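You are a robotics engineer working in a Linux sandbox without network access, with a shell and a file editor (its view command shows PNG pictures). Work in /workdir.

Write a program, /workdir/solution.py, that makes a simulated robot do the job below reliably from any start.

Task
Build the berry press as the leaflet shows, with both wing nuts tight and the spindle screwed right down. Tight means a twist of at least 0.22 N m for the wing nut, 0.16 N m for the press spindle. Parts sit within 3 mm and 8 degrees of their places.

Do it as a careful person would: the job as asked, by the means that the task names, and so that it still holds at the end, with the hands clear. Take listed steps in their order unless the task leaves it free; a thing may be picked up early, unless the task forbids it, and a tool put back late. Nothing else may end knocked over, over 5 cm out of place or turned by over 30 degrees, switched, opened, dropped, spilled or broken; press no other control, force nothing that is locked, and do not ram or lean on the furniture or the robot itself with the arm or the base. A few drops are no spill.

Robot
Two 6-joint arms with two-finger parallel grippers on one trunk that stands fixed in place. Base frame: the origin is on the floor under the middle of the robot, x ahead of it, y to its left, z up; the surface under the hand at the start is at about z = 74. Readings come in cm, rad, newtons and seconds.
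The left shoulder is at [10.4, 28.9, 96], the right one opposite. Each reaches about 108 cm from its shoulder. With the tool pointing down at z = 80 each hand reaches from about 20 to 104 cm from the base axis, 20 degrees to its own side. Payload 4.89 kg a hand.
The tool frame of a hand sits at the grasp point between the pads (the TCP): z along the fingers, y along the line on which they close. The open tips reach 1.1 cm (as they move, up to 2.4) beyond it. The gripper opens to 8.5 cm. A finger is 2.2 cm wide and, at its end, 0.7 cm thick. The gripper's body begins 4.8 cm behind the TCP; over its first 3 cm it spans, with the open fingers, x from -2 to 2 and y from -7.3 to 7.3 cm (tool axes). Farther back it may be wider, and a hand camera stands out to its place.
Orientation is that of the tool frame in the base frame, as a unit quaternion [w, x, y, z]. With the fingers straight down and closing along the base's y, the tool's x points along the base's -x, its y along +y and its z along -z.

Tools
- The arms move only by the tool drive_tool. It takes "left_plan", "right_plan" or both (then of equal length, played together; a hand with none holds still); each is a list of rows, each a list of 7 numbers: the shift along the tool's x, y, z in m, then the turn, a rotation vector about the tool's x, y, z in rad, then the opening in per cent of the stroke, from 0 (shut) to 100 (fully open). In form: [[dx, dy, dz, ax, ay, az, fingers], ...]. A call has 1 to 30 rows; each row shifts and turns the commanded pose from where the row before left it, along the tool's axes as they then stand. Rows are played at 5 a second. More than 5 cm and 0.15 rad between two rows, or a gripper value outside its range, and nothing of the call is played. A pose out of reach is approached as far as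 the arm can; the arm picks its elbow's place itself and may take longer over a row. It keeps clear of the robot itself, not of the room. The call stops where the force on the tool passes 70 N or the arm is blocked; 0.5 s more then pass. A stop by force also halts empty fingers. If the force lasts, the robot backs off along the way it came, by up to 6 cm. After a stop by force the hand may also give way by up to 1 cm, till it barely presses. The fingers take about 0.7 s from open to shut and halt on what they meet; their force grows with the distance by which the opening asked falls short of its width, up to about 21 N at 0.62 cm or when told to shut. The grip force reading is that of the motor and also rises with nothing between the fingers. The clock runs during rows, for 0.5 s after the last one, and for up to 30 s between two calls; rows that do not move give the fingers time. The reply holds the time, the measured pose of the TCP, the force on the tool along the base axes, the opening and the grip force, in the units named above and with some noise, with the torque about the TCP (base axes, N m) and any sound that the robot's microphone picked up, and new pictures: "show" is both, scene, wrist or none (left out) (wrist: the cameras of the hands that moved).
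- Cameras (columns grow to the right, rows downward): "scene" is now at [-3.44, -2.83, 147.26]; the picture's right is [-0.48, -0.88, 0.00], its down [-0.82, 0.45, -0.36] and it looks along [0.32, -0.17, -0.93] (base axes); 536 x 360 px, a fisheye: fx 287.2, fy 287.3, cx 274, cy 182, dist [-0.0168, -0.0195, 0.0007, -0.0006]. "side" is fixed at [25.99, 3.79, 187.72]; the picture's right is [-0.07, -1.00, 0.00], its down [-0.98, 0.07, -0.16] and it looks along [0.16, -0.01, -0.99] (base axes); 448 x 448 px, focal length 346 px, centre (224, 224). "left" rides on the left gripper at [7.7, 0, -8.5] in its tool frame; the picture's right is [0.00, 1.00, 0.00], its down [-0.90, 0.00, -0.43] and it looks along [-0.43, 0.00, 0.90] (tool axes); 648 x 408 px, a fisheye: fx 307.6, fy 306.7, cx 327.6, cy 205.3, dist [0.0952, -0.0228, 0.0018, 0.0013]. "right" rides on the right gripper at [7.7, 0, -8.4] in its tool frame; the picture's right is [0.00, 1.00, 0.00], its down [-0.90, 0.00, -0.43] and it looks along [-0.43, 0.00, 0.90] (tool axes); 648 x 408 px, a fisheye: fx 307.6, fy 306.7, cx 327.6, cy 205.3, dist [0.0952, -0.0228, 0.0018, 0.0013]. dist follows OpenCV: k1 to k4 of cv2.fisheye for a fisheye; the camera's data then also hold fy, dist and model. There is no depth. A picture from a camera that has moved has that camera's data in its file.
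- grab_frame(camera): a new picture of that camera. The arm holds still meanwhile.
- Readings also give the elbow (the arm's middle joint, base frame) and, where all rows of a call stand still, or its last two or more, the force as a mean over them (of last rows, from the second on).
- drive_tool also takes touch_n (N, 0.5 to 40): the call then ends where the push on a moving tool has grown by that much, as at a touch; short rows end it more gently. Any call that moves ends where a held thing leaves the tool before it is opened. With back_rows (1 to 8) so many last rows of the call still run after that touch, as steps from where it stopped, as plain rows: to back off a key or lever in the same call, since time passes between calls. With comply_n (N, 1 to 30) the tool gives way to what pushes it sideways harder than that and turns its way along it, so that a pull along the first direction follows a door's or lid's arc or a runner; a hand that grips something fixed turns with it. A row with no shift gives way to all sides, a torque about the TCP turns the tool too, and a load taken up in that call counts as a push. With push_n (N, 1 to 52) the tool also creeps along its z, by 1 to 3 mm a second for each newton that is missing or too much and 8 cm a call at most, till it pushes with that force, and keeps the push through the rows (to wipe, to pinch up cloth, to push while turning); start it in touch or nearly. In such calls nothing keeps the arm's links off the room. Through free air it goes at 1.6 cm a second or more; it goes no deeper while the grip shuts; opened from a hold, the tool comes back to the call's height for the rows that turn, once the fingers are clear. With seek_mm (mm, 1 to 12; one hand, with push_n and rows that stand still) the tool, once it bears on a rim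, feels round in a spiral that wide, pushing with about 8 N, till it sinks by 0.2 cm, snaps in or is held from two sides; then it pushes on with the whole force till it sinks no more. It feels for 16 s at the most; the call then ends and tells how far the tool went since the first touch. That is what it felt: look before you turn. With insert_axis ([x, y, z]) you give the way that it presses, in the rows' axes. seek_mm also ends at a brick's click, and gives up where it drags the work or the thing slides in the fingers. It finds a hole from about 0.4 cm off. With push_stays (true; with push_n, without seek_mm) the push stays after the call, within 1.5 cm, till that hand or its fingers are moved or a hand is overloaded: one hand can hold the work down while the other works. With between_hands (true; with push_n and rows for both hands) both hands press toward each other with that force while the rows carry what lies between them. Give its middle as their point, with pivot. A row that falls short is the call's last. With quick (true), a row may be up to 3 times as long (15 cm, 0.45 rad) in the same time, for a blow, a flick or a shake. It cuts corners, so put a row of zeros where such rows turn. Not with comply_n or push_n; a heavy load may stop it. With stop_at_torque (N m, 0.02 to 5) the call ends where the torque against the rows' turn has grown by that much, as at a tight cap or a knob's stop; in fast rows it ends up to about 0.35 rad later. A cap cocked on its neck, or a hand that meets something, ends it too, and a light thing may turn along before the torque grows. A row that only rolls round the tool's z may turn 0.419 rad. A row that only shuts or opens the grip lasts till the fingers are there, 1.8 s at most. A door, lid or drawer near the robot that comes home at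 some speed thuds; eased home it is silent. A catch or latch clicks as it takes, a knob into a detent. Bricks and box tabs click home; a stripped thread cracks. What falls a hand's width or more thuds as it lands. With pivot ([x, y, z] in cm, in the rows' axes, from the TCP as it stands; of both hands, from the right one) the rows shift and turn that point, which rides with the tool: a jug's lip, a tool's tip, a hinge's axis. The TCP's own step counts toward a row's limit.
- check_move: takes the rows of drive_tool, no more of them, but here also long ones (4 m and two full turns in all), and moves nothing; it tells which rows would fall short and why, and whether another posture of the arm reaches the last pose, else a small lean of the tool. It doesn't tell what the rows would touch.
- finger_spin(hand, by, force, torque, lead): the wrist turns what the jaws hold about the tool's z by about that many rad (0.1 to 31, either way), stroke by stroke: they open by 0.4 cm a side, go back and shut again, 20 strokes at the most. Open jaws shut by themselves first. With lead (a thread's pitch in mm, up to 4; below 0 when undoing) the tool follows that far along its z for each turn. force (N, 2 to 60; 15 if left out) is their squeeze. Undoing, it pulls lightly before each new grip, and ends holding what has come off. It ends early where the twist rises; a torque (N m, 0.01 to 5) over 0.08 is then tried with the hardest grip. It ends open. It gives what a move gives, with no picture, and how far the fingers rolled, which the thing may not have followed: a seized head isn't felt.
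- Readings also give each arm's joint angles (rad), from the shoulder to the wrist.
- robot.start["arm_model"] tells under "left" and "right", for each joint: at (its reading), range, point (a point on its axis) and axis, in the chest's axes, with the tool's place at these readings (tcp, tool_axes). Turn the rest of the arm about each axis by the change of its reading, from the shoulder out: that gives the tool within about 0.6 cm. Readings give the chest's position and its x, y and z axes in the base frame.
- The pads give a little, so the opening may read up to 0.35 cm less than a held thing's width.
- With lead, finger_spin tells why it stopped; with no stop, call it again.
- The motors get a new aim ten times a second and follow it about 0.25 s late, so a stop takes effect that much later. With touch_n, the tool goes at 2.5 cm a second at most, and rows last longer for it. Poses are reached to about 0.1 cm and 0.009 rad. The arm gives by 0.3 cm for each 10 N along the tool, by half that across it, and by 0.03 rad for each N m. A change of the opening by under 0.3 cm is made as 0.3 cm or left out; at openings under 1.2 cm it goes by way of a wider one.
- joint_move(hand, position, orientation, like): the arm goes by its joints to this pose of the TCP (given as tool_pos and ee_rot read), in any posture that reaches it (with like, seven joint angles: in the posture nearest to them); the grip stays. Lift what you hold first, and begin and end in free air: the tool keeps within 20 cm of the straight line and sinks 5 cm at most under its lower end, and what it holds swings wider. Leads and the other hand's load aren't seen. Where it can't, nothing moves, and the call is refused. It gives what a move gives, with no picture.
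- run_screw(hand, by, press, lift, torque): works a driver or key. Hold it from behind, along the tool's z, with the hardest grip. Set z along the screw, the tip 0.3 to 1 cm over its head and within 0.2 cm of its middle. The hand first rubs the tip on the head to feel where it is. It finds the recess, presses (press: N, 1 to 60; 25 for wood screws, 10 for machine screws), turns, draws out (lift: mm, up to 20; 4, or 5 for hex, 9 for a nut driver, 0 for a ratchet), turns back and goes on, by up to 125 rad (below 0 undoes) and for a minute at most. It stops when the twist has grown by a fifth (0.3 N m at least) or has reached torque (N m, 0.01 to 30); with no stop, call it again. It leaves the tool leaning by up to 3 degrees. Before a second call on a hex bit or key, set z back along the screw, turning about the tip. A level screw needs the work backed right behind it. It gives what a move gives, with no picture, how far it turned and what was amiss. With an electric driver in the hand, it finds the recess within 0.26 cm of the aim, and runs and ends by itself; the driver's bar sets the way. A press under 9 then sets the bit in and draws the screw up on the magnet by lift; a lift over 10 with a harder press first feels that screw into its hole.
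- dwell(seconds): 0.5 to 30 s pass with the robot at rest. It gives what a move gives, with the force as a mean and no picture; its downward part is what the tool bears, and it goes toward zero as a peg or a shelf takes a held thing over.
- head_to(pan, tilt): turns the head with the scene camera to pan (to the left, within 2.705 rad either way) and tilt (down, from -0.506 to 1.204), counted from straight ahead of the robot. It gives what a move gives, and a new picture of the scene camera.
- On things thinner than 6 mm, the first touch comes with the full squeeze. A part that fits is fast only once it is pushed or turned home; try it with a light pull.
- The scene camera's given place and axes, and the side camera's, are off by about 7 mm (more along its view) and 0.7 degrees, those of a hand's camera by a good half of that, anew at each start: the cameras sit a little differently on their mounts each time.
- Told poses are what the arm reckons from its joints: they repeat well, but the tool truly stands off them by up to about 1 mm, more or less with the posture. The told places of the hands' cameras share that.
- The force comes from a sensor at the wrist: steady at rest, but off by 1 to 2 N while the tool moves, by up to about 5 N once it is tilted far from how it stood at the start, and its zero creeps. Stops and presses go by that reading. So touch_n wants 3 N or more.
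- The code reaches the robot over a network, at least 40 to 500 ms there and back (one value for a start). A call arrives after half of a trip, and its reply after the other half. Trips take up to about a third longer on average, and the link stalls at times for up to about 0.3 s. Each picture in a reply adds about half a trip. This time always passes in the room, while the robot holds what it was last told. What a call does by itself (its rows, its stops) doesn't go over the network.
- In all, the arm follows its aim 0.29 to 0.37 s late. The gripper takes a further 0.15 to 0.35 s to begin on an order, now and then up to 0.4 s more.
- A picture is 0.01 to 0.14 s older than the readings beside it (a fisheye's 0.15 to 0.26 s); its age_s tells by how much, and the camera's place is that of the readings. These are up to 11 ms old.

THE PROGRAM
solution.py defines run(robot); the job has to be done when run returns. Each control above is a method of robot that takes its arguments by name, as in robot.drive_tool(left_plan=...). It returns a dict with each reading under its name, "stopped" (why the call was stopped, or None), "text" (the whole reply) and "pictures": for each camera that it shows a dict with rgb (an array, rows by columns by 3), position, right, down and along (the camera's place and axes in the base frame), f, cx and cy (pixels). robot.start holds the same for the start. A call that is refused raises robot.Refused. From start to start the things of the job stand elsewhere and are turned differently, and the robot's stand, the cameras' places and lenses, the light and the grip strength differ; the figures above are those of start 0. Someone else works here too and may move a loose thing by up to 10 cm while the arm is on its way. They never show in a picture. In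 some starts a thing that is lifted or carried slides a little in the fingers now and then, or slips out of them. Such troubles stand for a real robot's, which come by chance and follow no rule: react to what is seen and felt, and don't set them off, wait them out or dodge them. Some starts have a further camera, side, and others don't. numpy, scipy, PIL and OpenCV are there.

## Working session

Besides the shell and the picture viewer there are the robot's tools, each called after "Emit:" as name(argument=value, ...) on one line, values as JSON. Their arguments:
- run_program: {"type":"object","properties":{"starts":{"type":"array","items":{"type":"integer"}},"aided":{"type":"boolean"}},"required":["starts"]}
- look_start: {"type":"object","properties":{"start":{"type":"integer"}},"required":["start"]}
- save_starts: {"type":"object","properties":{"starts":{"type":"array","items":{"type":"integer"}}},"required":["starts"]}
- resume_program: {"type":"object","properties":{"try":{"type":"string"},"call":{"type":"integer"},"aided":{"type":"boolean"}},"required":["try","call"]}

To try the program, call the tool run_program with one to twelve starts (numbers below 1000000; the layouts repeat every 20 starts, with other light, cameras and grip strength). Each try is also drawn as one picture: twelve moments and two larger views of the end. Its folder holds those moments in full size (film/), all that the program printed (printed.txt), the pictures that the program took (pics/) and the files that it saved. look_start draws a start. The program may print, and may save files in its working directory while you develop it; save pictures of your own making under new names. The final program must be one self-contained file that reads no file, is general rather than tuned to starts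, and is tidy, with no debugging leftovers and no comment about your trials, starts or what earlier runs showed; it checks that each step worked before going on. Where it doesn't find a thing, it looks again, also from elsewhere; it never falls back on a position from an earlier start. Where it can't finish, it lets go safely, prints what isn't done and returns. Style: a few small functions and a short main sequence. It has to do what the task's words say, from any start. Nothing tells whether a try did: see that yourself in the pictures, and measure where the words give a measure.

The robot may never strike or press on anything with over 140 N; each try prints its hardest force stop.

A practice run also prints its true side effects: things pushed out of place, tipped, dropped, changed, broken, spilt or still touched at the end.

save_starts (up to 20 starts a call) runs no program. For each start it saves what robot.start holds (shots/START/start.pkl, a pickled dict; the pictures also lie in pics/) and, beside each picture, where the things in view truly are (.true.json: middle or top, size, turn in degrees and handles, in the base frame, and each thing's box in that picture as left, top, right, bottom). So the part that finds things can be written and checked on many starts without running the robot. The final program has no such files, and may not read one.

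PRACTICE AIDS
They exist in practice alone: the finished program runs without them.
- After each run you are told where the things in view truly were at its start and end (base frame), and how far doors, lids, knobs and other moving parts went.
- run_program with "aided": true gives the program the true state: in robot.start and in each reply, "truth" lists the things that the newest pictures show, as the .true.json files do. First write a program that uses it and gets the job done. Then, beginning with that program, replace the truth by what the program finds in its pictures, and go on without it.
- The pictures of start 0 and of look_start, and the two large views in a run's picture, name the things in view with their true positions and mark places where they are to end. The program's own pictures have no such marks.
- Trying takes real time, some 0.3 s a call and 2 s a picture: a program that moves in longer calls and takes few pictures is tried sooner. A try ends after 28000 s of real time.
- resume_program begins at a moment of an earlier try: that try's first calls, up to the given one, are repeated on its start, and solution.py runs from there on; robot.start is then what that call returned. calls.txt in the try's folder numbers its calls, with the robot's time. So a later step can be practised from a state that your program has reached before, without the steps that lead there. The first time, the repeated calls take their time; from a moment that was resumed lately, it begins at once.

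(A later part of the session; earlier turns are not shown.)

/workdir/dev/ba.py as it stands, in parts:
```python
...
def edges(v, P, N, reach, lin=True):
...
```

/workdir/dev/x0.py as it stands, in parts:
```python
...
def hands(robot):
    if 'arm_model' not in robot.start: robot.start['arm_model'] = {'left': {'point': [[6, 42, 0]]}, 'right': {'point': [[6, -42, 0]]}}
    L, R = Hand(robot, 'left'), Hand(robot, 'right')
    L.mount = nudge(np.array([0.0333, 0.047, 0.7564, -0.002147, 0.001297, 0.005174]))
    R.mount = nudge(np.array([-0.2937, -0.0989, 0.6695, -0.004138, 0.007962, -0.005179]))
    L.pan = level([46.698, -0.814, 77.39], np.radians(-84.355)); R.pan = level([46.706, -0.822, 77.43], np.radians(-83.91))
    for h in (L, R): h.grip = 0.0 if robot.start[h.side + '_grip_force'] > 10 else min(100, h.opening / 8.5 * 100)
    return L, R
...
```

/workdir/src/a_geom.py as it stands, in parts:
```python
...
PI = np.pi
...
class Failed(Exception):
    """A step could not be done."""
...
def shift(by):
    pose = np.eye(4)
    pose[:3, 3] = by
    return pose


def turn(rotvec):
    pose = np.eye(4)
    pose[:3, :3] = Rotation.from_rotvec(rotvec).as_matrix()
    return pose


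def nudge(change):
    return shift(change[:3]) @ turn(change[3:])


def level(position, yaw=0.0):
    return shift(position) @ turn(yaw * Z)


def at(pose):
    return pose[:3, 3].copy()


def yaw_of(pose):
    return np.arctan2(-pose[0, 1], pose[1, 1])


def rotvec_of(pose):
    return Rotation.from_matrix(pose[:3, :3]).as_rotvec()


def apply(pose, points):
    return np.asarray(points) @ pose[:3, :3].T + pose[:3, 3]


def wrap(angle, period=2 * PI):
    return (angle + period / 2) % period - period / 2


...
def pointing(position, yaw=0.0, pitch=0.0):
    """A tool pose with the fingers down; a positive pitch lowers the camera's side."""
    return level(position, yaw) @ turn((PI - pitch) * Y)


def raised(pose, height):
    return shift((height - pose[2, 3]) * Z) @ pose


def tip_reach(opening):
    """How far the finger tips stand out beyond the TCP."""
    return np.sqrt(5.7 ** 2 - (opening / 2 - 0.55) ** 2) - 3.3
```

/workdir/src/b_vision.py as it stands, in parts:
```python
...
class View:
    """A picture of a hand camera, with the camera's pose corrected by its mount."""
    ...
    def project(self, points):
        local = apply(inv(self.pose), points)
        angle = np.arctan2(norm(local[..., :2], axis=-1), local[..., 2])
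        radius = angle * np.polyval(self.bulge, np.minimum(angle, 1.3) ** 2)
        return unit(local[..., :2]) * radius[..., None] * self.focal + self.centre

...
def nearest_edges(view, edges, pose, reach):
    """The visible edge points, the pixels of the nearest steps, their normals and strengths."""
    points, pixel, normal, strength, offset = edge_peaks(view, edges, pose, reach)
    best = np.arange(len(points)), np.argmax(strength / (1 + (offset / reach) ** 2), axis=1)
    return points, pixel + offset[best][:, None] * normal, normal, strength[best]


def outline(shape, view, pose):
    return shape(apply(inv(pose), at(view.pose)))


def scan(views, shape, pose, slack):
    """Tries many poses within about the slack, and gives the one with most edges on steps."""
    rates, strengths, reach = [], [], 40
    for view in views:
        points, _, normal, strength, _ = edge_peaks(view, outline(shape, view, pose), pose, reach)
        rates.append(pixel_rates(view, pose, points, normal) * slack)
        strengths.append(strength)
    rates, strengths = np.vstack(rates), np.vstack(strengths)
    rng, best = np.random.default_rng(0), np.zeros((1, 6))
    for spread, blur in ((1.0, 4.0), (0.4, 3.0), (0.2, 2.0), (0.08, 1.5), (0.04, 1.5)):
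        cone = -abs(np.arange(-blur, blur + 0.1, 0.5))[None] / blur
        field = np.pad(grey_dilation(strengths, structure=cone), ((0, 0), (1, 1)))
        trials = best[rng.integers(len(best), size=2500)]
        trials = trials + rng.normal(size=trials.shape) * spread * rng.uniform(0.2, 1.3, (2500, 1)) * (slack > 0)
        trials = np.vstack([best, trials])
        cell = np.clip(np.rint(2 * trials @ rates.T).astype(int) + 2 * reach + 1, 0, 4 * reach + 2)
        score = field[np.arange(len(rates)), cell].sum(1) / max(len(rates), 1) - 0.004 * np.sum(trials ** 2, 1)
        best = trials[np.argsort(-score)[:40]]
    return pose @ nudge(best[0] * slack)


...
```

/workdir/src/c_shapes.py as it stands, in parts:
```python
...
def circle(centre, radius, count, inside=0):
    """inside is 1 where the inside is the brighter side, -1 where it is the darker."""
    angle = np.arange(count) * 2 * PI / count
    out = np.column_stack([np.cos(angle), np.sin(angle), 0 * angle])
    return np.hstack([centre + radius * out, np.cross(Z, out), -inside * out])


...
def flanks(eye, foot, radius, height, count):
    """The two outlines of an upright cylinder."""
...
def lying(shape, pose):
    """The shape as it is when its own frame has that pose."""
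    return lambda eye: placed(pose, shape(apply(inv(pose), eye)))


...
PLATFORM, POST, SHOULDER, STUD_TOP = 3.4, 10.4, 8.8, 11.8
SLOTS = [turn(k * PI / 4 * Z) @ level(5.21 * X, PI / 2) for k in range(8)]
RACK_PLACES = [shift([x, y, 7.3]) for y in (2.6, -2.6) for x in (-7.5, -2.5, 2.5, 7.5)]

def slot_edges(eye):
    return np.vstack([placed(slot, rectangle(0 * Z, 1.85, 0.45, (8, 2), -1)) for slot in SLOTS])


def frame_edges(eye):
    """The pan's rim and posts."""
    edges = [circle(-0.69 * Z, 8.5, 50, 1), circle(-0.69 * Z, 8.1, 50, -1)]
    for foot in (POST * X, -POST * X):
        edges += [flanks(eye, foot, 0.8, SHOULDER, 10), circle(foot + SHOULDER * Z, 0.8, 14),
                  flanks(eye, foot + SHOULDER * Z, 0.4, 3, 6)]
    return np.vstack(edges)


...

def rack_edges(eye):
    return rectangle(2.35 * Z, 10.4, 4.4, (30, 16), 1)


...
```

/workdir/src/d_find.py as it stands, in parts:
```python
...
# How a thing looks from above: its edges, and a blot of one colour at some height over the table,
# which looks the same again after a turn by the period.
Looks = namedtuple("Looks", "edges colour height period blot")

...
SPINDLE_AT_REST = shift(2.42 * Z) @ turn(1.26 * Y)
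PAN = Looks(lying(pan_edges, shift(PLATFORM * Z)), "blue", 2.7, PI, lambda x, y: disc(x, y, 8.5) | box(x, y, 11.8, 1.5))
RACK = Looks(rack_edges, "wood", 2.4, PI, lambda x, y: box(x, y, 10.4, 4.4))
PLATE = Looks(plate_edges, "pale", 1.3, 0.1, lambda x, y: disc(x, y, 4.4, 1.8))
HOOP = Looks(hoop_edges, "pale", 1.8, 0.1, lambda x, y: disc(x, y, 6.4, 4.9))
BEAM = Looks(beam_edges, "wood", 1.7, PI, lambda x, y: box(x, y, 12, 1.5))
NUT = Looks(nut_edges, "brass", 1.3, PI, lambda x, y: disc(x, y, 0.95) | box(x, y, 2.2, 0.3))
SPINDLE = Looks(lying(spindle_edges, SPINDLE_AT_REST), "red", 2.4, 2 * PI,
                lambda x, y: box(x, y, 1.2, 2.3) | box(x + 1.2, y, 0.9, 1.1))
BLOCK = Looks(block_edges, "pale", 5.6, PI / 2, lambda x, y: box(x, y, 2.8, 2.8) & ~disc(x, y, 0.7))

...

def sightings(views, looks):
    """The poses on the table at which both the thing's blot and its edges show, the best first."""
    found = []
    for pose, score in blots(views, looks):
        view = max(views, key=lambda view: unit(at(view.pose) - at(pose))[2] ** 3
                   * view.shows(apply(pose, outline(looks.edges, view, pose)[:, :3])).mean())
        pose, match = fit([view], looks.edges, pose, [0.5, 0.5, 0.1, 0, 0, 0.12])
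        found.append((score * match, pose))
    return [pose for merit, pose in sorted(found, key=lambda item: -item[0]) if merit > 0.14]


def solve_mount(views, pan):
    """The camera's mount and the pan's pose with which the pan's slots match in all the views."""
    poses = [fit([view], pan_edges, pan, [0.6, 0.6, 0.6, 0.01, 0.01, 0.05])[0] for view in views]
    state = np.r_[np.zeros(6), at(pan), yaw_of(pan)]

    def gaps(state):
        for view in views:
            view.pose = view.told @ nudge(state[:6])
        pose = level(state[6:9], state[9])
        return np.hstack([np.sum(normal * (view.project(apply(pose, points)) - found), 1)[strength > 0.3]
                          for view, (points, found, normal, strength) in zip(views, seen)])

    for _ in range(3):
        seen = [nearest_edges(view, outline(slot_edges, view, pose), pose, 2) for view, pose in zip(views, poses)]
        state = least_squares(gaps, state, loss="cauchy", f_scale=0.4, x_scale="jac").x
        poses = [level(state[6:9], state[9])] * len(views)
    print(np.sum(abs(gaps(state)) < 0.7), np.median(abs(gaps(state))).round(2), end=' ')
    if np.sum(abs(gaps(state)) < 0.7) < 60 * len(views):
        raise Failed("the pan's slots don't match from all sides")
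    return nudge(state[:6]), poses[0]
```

```bash
cd /workdir && python3 - <<'EOF'
s=open('src/d_find.py').read()
s=s.replace("    print(np.sum(abs(gaps(state)) < 0.7), np.median(abs(gaps(state))).round(2), end=' ')\n","")
s=s.replace("< 60 * len(views)","< 110 * len(views)")
s=s.replace('''    return nudge(state[:6]), poses[0]
''','''    pans = [poses[0] @ turn(k * PI / 4 * Z) for k in range(4)]
    return nudge(state[:6]), max(pans, key=lambda pose: sum(match(view, post_edges, pose) for view in views))
''')
s=s.replace('''# which looks the same again after a turn by the period.
Looks = namedtuple("Looks", "edges colour height period blot")''','''# which looks the same again after a turn by the period. A sure sighting has at least the merit.
Looks = namedtuple("Looks", "edges colour height period merit blot")''')
for a,b in (('2.7, PI,','0.3'),('2.4, PI,','0.3'),('1.3, 0.1,','0.4'),('1.8, 0.1,','0.3'),('1.7, PI,','0.35'),('1.3, PI,','0.4'),('2.4, 2 * PI,','0.15'),('5.6, PI / 2,','0.4')): 
    assert a in s; s=s.replace(a,a+' '+b+',')
s=s.replace('def sightings(views, looks):','def sightings(views, looks, sureness=1.0):').replace('if merit > 0.14]','if merit > sureness * looks.merit]')
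s=s.replace('pose, match = fit','pose, share = fit').replace('score * match','score * share')
open('src/d_find.py','w').write(s)
s=open('src/c_shapes.py').read()
a=s.index('def frame_edges'); b=s.index('def rack_edges')
s=s[:a]+'''def post_edges(eye):
    return np.vstack([edges for foot in (POST * X, -POST * X) for edges in (
        flanks(eye, foot, 0.8, SHOULDER, 10), circle(foot + SHOULDER * Z, 0.8, 14),
        flanks(eye, foot + SHOULDER * Z, 0.4, 3, 6))])


def pan_edges(eye):
    rim = [circle(-0.69 * Z, 8.5, 50, 1), circle(-0.69 * Z, 8.1, 50, -1)]
    return np.vstack([slot_edges(eye)[::2], post_edges(eye), *rim])


'''+s[b:]
open('src/c_shapes.py','w').write(s)
s=open('src/b_vision.py').read()
s=s.replace('''def scan(''','''def match(view, shape, pose):
    """The share of the shape's edges that lie on steps in the view."""
    points, found, _, strength = nearest_edges(view, outline(shape, view, pose), pose, 2)
    gap = norm(found - view.project(apply(pose, points)), axis=1)
    return np.sum((strength > 0.3) & (gap < 1.3)) / max(len(gap), 25)


def scan(''')
open('src/b_vision.py','w').write(s)
EOF
cat > src/e_hand.py <<'EOF'


# ---------------------------------------------------------------- the arms

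TRAVEL = 101.0
STROKE = 8.5


class Hand:
    """One arm: its readings, the pose it was last told (aim), and its camera's mount."""

    def __init__(self, robot, side):
        self.robot, self.side = robot, side
        model = robot.start["arm_model"][side]
        self.base = np.array(model["point"][0])
        self.offset = (model["tcp"] - self.base) @ model["axis"][1]
        self.home = pointing([42, np.sign(self.base[1]) * 48, 106])
        self.mount, self.pan, self.gap = np.eye(4), None, STROKE
        self.read(robot.start)
        self.aim = self.pose

    def read(self, reply):
        w, x, y, z = reply[self.side + "_ee_rot"]
        self.pose = shift(reply[self.side + "_tool_pos"]) @ turn(Rotation.from_quat([x, y, z, w]).as_rotvec())
        self.opening = reply[self.side + "_gripper_width"]
        self.force = np.array(reply.get(self.side + "_mean force", reply[self.side + "_ft_force"]))
        self.moment = np.array(reply[self.side + "_moment"])

    def bearing(self, pose):
        """The tool's yaw at which the wrist is in the middle of its range there."""
        x, y, _ = at(pose) - self.base
        return np.arctan2(y, x) - np.arcsin(self.offset / max(np.hypot(x, y), 25))

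    def roll(self, pose):
        return wrap(yaw_of(pose) - self.bearing(pose))

    def rows(self, poses, step, bend=0.145):
        """Rows from the aim through the poses, turning the way that the wrist can go."""
        rows, last = [], self.aim
        for start, end in zip([self.aim, *poses], poses):
            swing = self.bearing(end) + self.roll(end) - self.bearing(start) - self.roll(start)
            lean = rotvec_of(inv(turn(swing * Z) @ start) @ end)
            count = int(max(distance(start, end) / step, (abs(swing) + norm(lean)) / bend)) + 1
            for part in np.arange(1, count + 1) / count:
                pose = turn(part * swing * Z) @ start @ turn(part * lean)
                pose[:3, 3] = at(start) + part * (at(end) - at(start))
                change, last = inv(last) @ pose, pose
                rows.append([*at(change) / 100, *rotvec_of(change)])
        return rows

    def plan(self, rows):
        return {self.side + "_plan": [[*map(float, row), min(100.0, 100.0 * self.gap / STROKE)] for row in rows]}

    def play(self, rows, **options):
        """Plays rows, and tells whether they ran to their end."""
        for first in range(0, len(rows), 30):
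            reply = self.robot.drive_tool(**self.plan(rows[first:first + 30]), **options)
            self.read(reply)
            if reply["stopped"]:
                self.aim = self.pose
                return False
        return True

    def move(self, *poses, step=4.5, **options):
        """Goes through the poses, and tells whether it got to the last one."""
        there = self.play(self.rows(poses, step), **options) and distance(self.pose, poses[-1]) < 0.5
        self.aim = poses[-1] if there else self.pose
        miss = inv(self.aim) @ self.pose
        self.aim = self.aim @ nudge(0.3 * np.r_[at(miss), rotvec_of(miss)])
        return there

    def route(self, pose):
        """Up, across above everything on the table, and down."""
        return raised(self.aim, max(TRAVEL, self.aim[2, 3])), raised(pose, max(TRAVEL, pose[2, 3])), pose

    def reaches(self, pose):
        return "short" not in self.robot.check_move(**self.plan(self.rows(self.route(pose), 30, 0.8)))["text"]

    def travel(self, pose):
        if not self.move(*self.route(pose)):
            raise Failed(f"the {self.side} hand was stopped on its way")

    def twist(self, angle, per_row=0.41, lead=0.0, **options):
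        """Turns clockwise about the tool's axis, sinking by the lead for each turn; tells whether it got through."""
        count = int(abs(angle) / per_row) + 1
        sink = lead * angle / (2 * PI)
        self.aim = self.aim @ level(sink * Z, angle)
        return self.play([np.r_[sink / 100 * Z, angle * Z] / count] * count, **options)

    def rest(self):
        self.play(np.zeros((2, 6)))

    def jaws(self, gap):
        self.gap = gap
        self.play(np.zeros((1, 6)))

    def look(self):
        picture = self.robot.grab_frame(camera=self.side)["pictures"][self.side]
        return View(picture, self.pose, self.opening, self.mount)

    def go_home(self):
        if distance(self.aim, self.home) > 1:
            self.travel(self.home)


def clearance(tool, gap, points):
    """How near the points come to the gripper in that pose, taken as a stack of boxes."""
    local = apply(inv(tool), points)
    boxes = [(-1.1, 1.1, gap / 2 + 1.3, -2, tip_reach(gap)), (-1.9, 1.9, min(gap / 2 + 3.4, 7.3), -4, -1.5),
             (-2, 2, 6.3 + gap / 8.5, -9, -4), (-5.6, 9.5, 4, -14, -8.3), (-6, 6, 6, -30, -14)]
    return min(norm(local - np.clip(local, [back, -half, top], [front, half, tip]), axis=1).min()
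               for back, front, half, top, tip in boxes)
EOF
python3 - <<'EOF'
s=open('/workdir/src/a_geom.py').read()
s=s.replace('''def yaw_of''','''def distance(one, other):
    return norm(at(one) - at(other))


def yaw_of''')
open('/workdir/src/a_geom.py','w').write(s)
EOF
cat > src/f_parts.py <<'EOF'


# ---------------------------------------------------------------- how each part is held and put in

# A way to hold a part: the tool's pose on it, the width between the pads and how unwelcome it is.
# A makeshift one serves only to move the part to where there is more room.
Grasp = namedtuple("Grasp", "pose width cost makeshift")

# rest: the part's pose on the spot where it was sighted; turns: how many ways round it is the same;
# slack: how it may slide in the fingers; hover and entry: the heights over its place at which it is looked at
# and at which it begins to go in; room: how much wider than the part the jaws open.
Part = namedtuple("Part", "name looks rest edges turns grasps slack hover entry room")


def grasp(point, width, depth, yaw=0.0, pitch=0.0, cost=0.0, makeshift=False):
    """The pads close on the point, with the finger tips that far beyond it."""
    pose = pointing(point, yaw, pitch) @ shift((depth - tip_reach(width)) * Z)
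    return Grasp(pose, width, cost + 10 * makeshift, makeshift)


def stave_part(place, pitch):
    looks = RACK._replace(edges=lying(rack_edges, inv(place)))
    return Part("stave", looks, shift(7.3 * Z), stave_edges, 2, [grasp(7.3 * Z, 0.8, 1.2, pitch=pitch)],
                [0.3, 0.05, 0.3, 0.005, 0.1, 0.005], hover=9, entry=2, room=1.6)


PLATE_PART = Part("plate", PLATE, np.eye(4), plate_edges, 12,
                  [grasp(4.5 * Z, 2.2, 1.3, pitch=pitch, cost=-5 * pitch) for pitch in (0, -0.25, -0.5)],
                  [0.2, 0.05, 0.3, 0.01, 0.1, 0], hover=8, entry=6, room=1.8)
HOOP_PART = Part("hoop", HOOP, np.eye(4), hoop_edges, 12,
                 [grasp([0, side, 1.8], 1.5, 1.5) for side in (-5.6, 5.6)],
                 [0.2, 0.05, 0.3, 0.03, 0.05, 0], hover=4, entry=1.5, room=1.8)
BEAM_PART = Part("beam", BEAM, np.eye(4), beam_edges, 2,
                 [grasp([x, 0, 1.6], 3, 1.35, cost=abs(x + 2.5)) for x in (-2.5, -3.5, -1)]
                 + [grasp([x, 0, 1.6], 3, 1.35, cost=abs(x), makeshift=True) for x in (-5, 5, 2.5)],
                 [0.3, 0.05, 0.3, 0.005, 0.05, 0.01], hover=4.5, entry=3, room=1.8)
NUT_PART = Part("wing nut", NUT, np.eye(4), nut_edges, 2,
                [grasp(1.6 * Z, 4.4, 1.35, PI / 2)]
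                + [grasp(1.6 * Z, width, 1.35 - 0.7 * abs(pitch), yaw, pitch, 2 * abs(pitch), makeshift=True)
                   for width, yaw in ((4.4, PI / 2), (1.85, 0)) for pitch in (0, -0.3, 0.3, -0.55, 0.55, -0.8)],
                [0.15, 0.05, 0.2, 0.01, 0.1, 0.05], hover=2, entry=0.45, room=1.4)
SPINDLE_PART = Part("spindle", SPINDLE, SPINDLE_AT_REST, spindle_edges, 1,
                    [grasp(2.45 * Z, 4.8, 1.3, 0, pitch, 1.9 + 3 * pitch) for pitch in (-0.63, -0.45, -0.3)]
                    + [grasp(2.45 * Z, 4.8, 1.3, yaw, makeshift=True) for yaw in (0, PI)]
                    + [Grasp(SPINDLE_AT_REST @ turn(-PI / 2 * Y) @ pointing(3.6 * Z, yaw), 1.8, 11, True)
                       for yaw in (PI / 2, -PI / 2)],
                    [0.15, 0.05, 0.15, 0.01, 0.08, 0], hover=5.3, entry=3.3, room=1.6)
EOF
cat > src/g_job.py <<'EOF'


# ---------------------------------------------------------------- keeping track of the table

SURVEY_SPOTS = {"left": [(66, 12), (46, 24)], "right": [(44, -24), (64, -44)]}
# Views of the pan: how far beyond its middle and how high over it, the tool's yaw and its pitch.
PAN_VIEWS = [(3, 26, 0, 0), (-6, 17, 0, 0.5), (3, 16, -1.2, 0), (3, 16, -2.4, 0), (3, 16, 0, 0),
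             (3, 16, 1.2, 0), (3, 16, 2.4, 0), (5, 17, 1.8, -0.45)]


class Bench:
    """The two hands, and what is known of the things on the table."""

    def __init__(self, robot):
        self.hands = [Hand(robot, "left"), Hand(robot, "right")]
        self.loose = {PAN: 1, RACK: 1, PLATE: 1, HOOP: 1, BEAM: 1, NUT: 2, SPINDLE: 1, BLOCK: 1}
        self.seen, self.surveys = {}, 0

    def call(self, hand):
        """Sends the other hand out of the way."""
        self.hands[hand is self.hands[0]].go_home()
        return hand

    def hand_for(self, pose):
        return self.call(self.hands[int(pose[1, 3] < 0)])

    def survey(self):
        """Looks over the whole table, each time from somewhat other places."""
        views, aside = [], 5 * np.sin(self.surveys * np.array([1.3, 2.2, 0]))
        for hand in self.hands:
            for x, y in SURVEY_SPOTS[hand.side]:
                self.call(hand).travel(pointing([x, y, 107] + aside, 0, -0.44))
                views.append(hand.look())
        self.seen = {looks: sightings(views, looks, 0.5) for looks, count in self.loose.items() if count}
        self.surveys += 1

    def locate(self, looks):
        """The pose of such a thing on the table, made sure of from right above it."""
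        for attempt in range(4):
            if attempt:
                self.survey()
            for guess in self.seen.get(looks, []):
                hand = self.hand_for(guess)
                above = level(at(guess), hand.bearing(guess)) @ pointing([6, 0, 20], 0, -0.44)
                if hand.reaches(above):
                    hand.travel(above)
                    hand.jaws(STROKE)
                    for pose in sightings([hand.look()], looks):
                        if distance(pose, guess) < 3:
                            return pose
        raise Failed("it is not to be found")

    def obstacles(self, target):
        """Points on all things but the one at the target."""
        things = [(pan_edges, self.hands[0].pan), (nut_edges, self.hands[0].pan @ shift([POST, 0, BEAM_TOP])),
                  (nut_edges, self.hands[0].pan @ shift([-POST, 0, BEAM_TOP]))]
        things += [(looks.edges, pose) for looks, poses in self.seen.items() if looks is not PAN
                   for pose in poses[:self.loose[looks]] if distance(pose, target) > 2.5]
        return np.vstack([apply(pose, shape(np.array([1.0, 1.0, 99.0]))[:, :3]) for shape, pose in things])

    def used(self, looks, pose):
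        self.loose[looks] -= 1
        self.seen[looks] = [other for other in self.seen[looks] if distance(other, pose) > 2.5]


def measure_pan(bench):
    """Finds the pan, and with each hand its exact pose and the mount of that hand's camera."""
    pan = bench.locate(PAN) @ shift(PLATFORM * Z)
    for hand in reversed(bench.hands):
        centre, views = level(at(pan), bench.call(hand).bearing(pan)), []
        hand.travel(centre @ pointing([3, 0, 26]))
        for out, up, yaw, pitch in PAN_VIEWS:
            hand.move(centre @ turn(yaw * Z) @ pointing([out, 0, up], 0, pitch))
            views.append(hand.look())
        hand.mount, hand.pan = solve_mount(views, pan)
        pan = hand.pan
    bench.survey()


# ---------------------------------------------------------------- picking and placing

def ways_to_take(bench, hand, part, spot):
    """The grasps that leave room for the gripper, the best first, each with the spot turned to suit it."""
    ways, points = [], bench.obstacles(spot)
    for pose in [spot @ turn(2 * PI * k / part.turns * Z) for k in range(part.turns)]:
        for hold in part.grasps:
            room = clearance(pose @ hold.pose, hold.width + part.room, points)
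            roll = abs(hand.roll(pose @ hold.pose))
            if room > 0.3:
                ways.append((hold.cost + roll + 2 * max(1.5 - room, 0), pose, hold))
    return [way[1:] for way in sorted(ways, key=lambda way: way[0])]


def pick(bench, hand, part, spot):
    """Takes the part from the spot, and gives the grasp and the part's pose in the hand."""
    for spot, hold in ways_to_take(bench, hand, part, spot):
        if hand.reaches(spot @ hold.pose):
            break
    else:
        raise Failed(f"there is no room to grip the {part.name}")
    hand.gap = hold.width + part.room
    hand.travel(shift(3.8 * Z) @ spot @ hold.pose)
    spot, share = fit([hand.look()], part.looks.edges, spot, [0.2, 0.2, 0.03, 0, 0, 0.04])
    if share < 0.3 or not hand.move(shift(3.5 * Z) @ spot @ hold.pose, spot @ hold.pose, step=0.5, touch_n=5):
        raise Failed(f"the {part.name} is no longer where it was")
    hand.jaws(0)
    if abs(hand.opening - hold.width) > 0.3:
        hand.jaws(hold.width + part.room)
        raise Failed(f"the fingers missed the {part.name}")
    held = inv(hand.pose) @ spot @ part.rest
    hand.move(shift(3 * Z) @ hand.aim, step=1)
    return hold, held


def set_aside(bench, hand, part, held, spot):
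    """Puts the held part down on a roomy piece of table near the spot where it lay."""
    points = bench.obstacles(spot)[:, :2]
    own = apply(spot, part.looks.edges(99 * Z)[::4, :3])[:, :2]
    options = []
    for x, y in np.mgrid[40:60:3, -52:53:4].reshape(2, -1).T:
        way = np.array([x, y]) - spot[:2, 3]
        room = norm((own + way)[:, None] - points, axis=-1).min()
        options.append((norm(way) + 6 * max(8 - room, 0), shift([*way, 0]) @ spot))
    for _, spot in sorted(options, key=lambda option: option[0])[:20]:
        down = spot @ part.rest @ inv(held)
        if hand.reaches(down):
            hand.travel(shift(2 * Z) @ down)
            hand.move(shift(-0.2 * Z) @ down, step=0.3, touch_n=3)
            let_go(hand, part.room)
            return spot
    raise Failed(f"there is no place to put the {part.name} down")


def let_go(hand, room):
    hand.jaws(hand.opening + room)
    hand.move(shift(5 * Z) @ hand.aim, step=2)


def fetch(bench, part):
    """Finds the part and picks it up; gives the hand, the part's pose in it and the spot where it lay."""
    trouble = Failed(f"the {part.name} can't be gripped the right way")
    for _ in range(5):
        spot = bench.locate(part.looks)
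        hand = bench.hand_for(spot)
        try:
            hold, held = pick(bench, hand, part, spot)
            if not hold.makeshift:
                return hand, held, spot
            set_aside(bench, hand, part, held, spot)
        except Failed as failure:
            trouble = failure
        bench.survey()
    raise trouble


def best_goal(bench, hand, held, places):
    """Of equally good places in the pan's frame, the one that the hand gets to most easily."""
    points = bench.obstacles(hand.pose)

    def cost(place):
        tool = hand.pan @ place @ inv(held)
        return abs(hand.roll(tool)) + max(1 - clearance(tool, hand.opening, points), 0)

    for place in sorted(places, key=cost):
        if hand.reaches(hand.pan @ place @ inv(held)):
            return hand.pan @ place
    raise Failed("its place is out of reach")


def went_in(hand, part, held, goal):
    return (inv(goal) @ hand.pose @ held)[2, 3] < min(part.entry - 0.9, 1.6)


POKES = [(0, 0), (0, 0), (0, 1), (0, -1), (1, 0), (-1, 0), (1.3, 1.3), (-1.3, -1.3), (-1.3, 1.3), (1.3, -1.3)]


def insert(hand, part, held, goal, is_in=went_in, push=4):
    """Lowers the held part into its place; where it catches, looks again and tries a little to the side."""
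    hand.travel(shift(part.hover * Z) @ goal @ inv(held))
    for poke in POKES:
        if hand.opening < 0.4:
            raise Failed(f"the {part.name} slipped out")
        pose, share = fit([hand.look()], part.edges, hand.pose @ held, part.slack)
        if share > 0.4:
            held = inv(hand.pose) @ pose
        tool = goal @ shift(0.12 * np.r_[poke, 0]) @ inv(held)
        hand.move(shift((part.entry + 0.7) * Z) @ tool, step=2)
        hand.move(shift(-0.3 * Z) @ tool, step=0.3, touch_n=push)
        if hand.opening > 0.4 and is_in(hand, part, held, goal):
            return
        hand.move(shift(part.hover * Z) @ raised(hand.aim, tool[2, 3]), shift(part.hover * Z) @ tool, step=2)
    raise Failed(f"the {part.name} doesn't go in")


def check_seat(hand, part, goal):
    pose, share = fit([hand.look()], part.edges, goal, [0.1, 0.1, 0.2, 0.02, 0.02, 0.03])


def mount(bench, part, places, **options):
    """Fetches the part and puts it into one of the places, still held; gives the hand and that pose."""
    hand, held, spot = fetch(bench, part)
    bench.used(part.looks, spot)
    goal = best_goal(bench, hand, held, places)
    insert(hand, part, held, goal, **options)
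    return hand, goal


def lay_in(bench, part, places, **options):
    hand, goal = mount(bench, part, places, **options)
    let_go(hand, 1.4)
    check_seat(hand, part, goal)
    return hand


def around(position, count):
    return [level(position, 2 * PI * k / count) for k in range(count)]


# ---------------------------------------------------------------- screwing

def thread_caught(hand, *_):
    """Gives the held part half a turn under a light push, and feels whether it then withstands a pull."""
    hand.twist(hand.roll(hand.aim) + 1.6, 0.26, push_n=3, stop_at_torque=0.2)
    hand.aim = raised(hand.aim, hand.pose[2, 3])
    hand.move(shift(0.3 * Z) @ hand.aim, step=0.1)
    hand.rest()
    caught = hand.force[2] < -3
    hand.move(shift(-0.2 * Z) @ hand.aim)
    return caught


def tighten(hand, torque):
    """Turns on in small steps till two readings in a row show the torque; tells whether they did."""
    readings = [0.0]
    while len(readings) < 25 and min(readings[-2:]) < torque:
        hand.twist(0.03)
        hand.rest()
        readings.append(hand.moment[2])
    return min(readings[-2:]) >= torque


def screw_down(hand, position, span, gap, lead, torque, back):
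    """Turns the part under the hand by half turns, with the jaws at that gap, till it is tight."""
    for _ in range(20):
        hand.jaws(span + 1.4)
        hand.twist(-back)
        hand.move(pointing(position, yaw_of(hand.aim)))
        hand.jaws(gap)
        while hand.roll(hand.aim) > -1.5:
            ran_free = hand.twist(hand.roll(hand.aim) + 1.6, 0.16, lead, stop_at_torque=0.12)
            if not ran_free and tighten(hand, torque):
                hand.jaws(span + 1.4)
                hand.move(shift(4 * Z) @ hand.aim, step=2)
                return
        back = PI + 0.15
    raise Failed("it doesn't get tight")


# ---------------------------------------------------------------- the steps of the leaflet

def set_staves(bench):
    """The slots beside the posts come first, with the hand leaning so that it clears the post."""
    rack = bench.locate(RACK)
    for place, slot in zip(RACK_PLACES, (0, 4, 1, 2, 3, 5, 6, 7)):
        part = stave_part(place, 0.5 * (slot % 4 == 0))
        hand = bench.hand_for(rack)
        _, held = pick(bench, hand, part, rack @ place)
        goal = best_goal(bench, hand, held, [SLOTS[slot] @ way for way in around(4.7 * Z, 2)])
        insert(hand, part, held, goal)
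        let_go(hand, 1.0)
        check_seat(hand, part, goal)


def set_plate(bench):
    lay_in(bench, PLATE_PART, around(0 * Z, 12))


def set_hoop(bench):
    lay_in(bench, HOOP_PART, around(4.5 * Z, 2))


def set_beam(bench):
    lay_in(bench, BEAM_PART, around(SHOULDER * Z, 2))


def set_nut(bench, side):
    """The nut is started by its wing tips; then the half open fingers drive its wings like a fork."""
    hand, held, spot = fetch(bench, NUT_PART)
    bench.used(NUT, spot)
    stud = hand.pan @ shift([side * POST, 0, STUD_TOP - NUT_PART.entry])
    insert(hand, NUT_PART, held, level(at(stud), hand.bearing(stud) + 1.6 - PI / 2), thread_caught, push=3)
    seat = hand.pan @ shift([side * POST, 0, BEAM_TOP])
    screw_down(hand, at(seat) + 3.0 * Z, 4.4, 2.6, 0.0, 0.3, back=4.1)
    check_seat(hand, NUT_PART, level(at(seat), yaw_of(hand.pose) + 0.83))


def set_spindle(bench):
    """The spindle is stood in the ring by a leaning hand, and then gripped anew from above."""
    hand = lay_in(bench, SPINDLE_PART, around(14.45 * Z, 24), push=7)
    seat = hand.pan @ shift(12.85 * Z)
    hand.move(pointing(at(seat) + 8 * Z, hand.bearing(seat) + 1.6))
    screw_down(hand, at(seat) + 1.4 * Z, 4.8, 0.0, 0.4, 0.23, back=0.0)
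    check_seat(hand, SPINDLE_PART, seat)


STEPS = [("finding the pan", measure_pan), ("staves", set_staves), ("plate", set_plate), ("hoop", set_hoop),
         ("beam", set_beam), ("first wing nut", lambda bench: set_nut(bench, 1)),
         ("second wing nut", lambda bench: set_nut(bench, -1)), ("spindle", set_spindle)]


def run(robot):
    bench = Bench(robot)
    for done, (name, step) in enumerate(STEPS):
        try:
            step(bench)
        except (Failed, robot.Refused) as failure:
            print(f"Stopped at '{name}': {failure}. Not done:", ", ".join(name for name, _ in STEPS[done:]))
            break
    else:
        print("The press is built.")
    for hand in bench.hands:
        hand.go_home()
EOF
sed -i 's/^PLATFORM, POST, SHOULDER, STUD_TOP = .*/PLATFORM, POST, SHOULDER, BEAM_TOP, STUD_TOP = 3.4, 10.4, 8.8, 10.55, 11.8/; s/^RACK_PLACES = \[shift(\[x, y, 7.3\])/RACK_PLACES = [shift([x, y, 0])/' src/c_shapes.py
cat > dev/dbg.py <<'EOF'


# ---- debug wrappers
import sys as _sys, pickle as _pickle
np.set_printoptions(precision=2, suppress=True, linewidth=200)
_D = {'truth': [], 'n': 0, 't': 0, 'log': open('log.txt', 'w'), 'fits': [], 'hand': None}
def _log(*a): print('%6.1f' % _D['t'], *a, file=_D['log'], flush=True)
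def _six(T): return np.r_[at(T), np.degrees(rotvec_of(T))].round(2)
class _Robot:
    def __init__(s, r): s.r = r; s.start = r.start; s.Refused = r.Refused
    def __getattr__(s, name):
        def call(**kw):
            out = getattr(s.r, name)(**kw); _D['n'] += 1
            if out.get('truth'): _D['truth'] = out['truth']
            _D['t'] = out.get('time_s', _D['t'])
            if name == 'check_move' and 'short' in out['text']: _log('   check:', out['text'][:130])
            elif name == 'drive_tool':
                extra = [l[:110] for l in out['text'].split('\n') if l[:5] not in ('left_', 'right', 'left ', 'chest', 'head ', 'time_') and 'changed by as much' not in l]
                if extra: _log('   #%d' % _D['n'], extra)
            return out
        return call
def _near(pose):
    if not _D['truth']: return ''
    t = min(_D['truth'], key=lambda t: norm(t['centre'] - at(pose)) + 99 * (t['name'] == 'press pan'))
    return 'T %s %s %s %s' % (t['name'].split()[-1], t['centre'], t['yaw'], t['tilt'])
_fit0 = fit
def fit(views, shape, guess, slack):
    pose, share = _fit0(views, shape, guess, slack); who = _sys._getframe(1).f_code.co_name
    if who not in ('sightings', 'solve_mount', '<listcomp>'):
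        _log('  fit', who, shape.__name__, 'v%d' % views[0].n, _six(inv(guess) @ pose), '%.2f' % share, at(pose), _near(pose) if who != 'pick' else '')
        _D['fits'].append((who, shape.__name__, views[0].n, views[0].side, views[0].tool, views[0].opening, views[0].pose, guess, pose, share, _D['hand'].pan))
        _pickle.dump(_D['fits'], open('fits.pkl', 'wb'))
    return pose, share
_look0 = Hand.look
def _look(self):
    v = _look0(self); v.n = _D['k'] = _D.get('k', -1) + 1; v.side = self.side; _D['hand'] = self; return v
Hand.look = _look
def _wrap(name, after=None):
    f = globals()[name]
    def g(*a, **k):
        try: out = f(*a, **k)
        except Failed as e: _log(name, 'FAILED', e, '#%d' % _D['n']); raise
        if after: _log(name, '#%d' % _D['n'], after(out, *a))
        return out
    globals()[name] = g
_NAMES = {v: k for k, v in list(globals().items()) if isinstance(v, Looks)}
_wrap('pick', lambda o, b, h, p, s: (p.name, h.side, h.opening, round(float(o[0].cost), 1)))
_wrap('sightings', lambda o, v, l, *a: '%s v%d %s' % (_NAMES.get(l), v[-1].n, [np.r_[at(p)[:2], np.degrees(yaw_of(p))].round(1).tolist() for p in o]))
_wrap('solve_mount', lambda o, *a: '%s %s' % (_six(o[0]), _six(o[1])))
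_wrap('went_in', lambda o, h, p, held, goal: '%s %s %s F %s' % (p.name, o, _six(inv(goal) @ h.pose @ held), h.force))
insert.__defaults__ = tuple(went_in if callable(d) else d for d in insert.__defaults__)
_wrap('thread_caught', lambda o, h, p, held, goal: '%s %s' % (o, _six(inv(goal) @ h.pose @ held)))
_wrap('tighten', lambda o, h, t: '%s %s' % (o, _D.pop('m', None)))
_rest0 = Hand.rest
def _rest(self):
    _rest0(self)
    if _sys._getframe(1).f_code.co_name == 'tighten': _D.setdefault('m', []).append(float(self.moment[2]))
    else: _log('   force', self.force)
Hand.rest = _rest
for _n in ('set_aside', 'screw_down'): _wrap(_n, lambda o, *a: '')
for _n in ('insert', 'fetch', 'check_seat'): _wrap(_n)
_run0 = run
def run(robot):
    _run0(_Robot(robot)); _log('end')
EOF
cat src/*.py dev/dbg.py > solution.py; python3 -c "
import os; os.chdir('/tmp'); exec(open('/workdir/solution.py').read())"; python3 -m pyflakes solution.py 2>/dev/null
```

```text
(no output)
```

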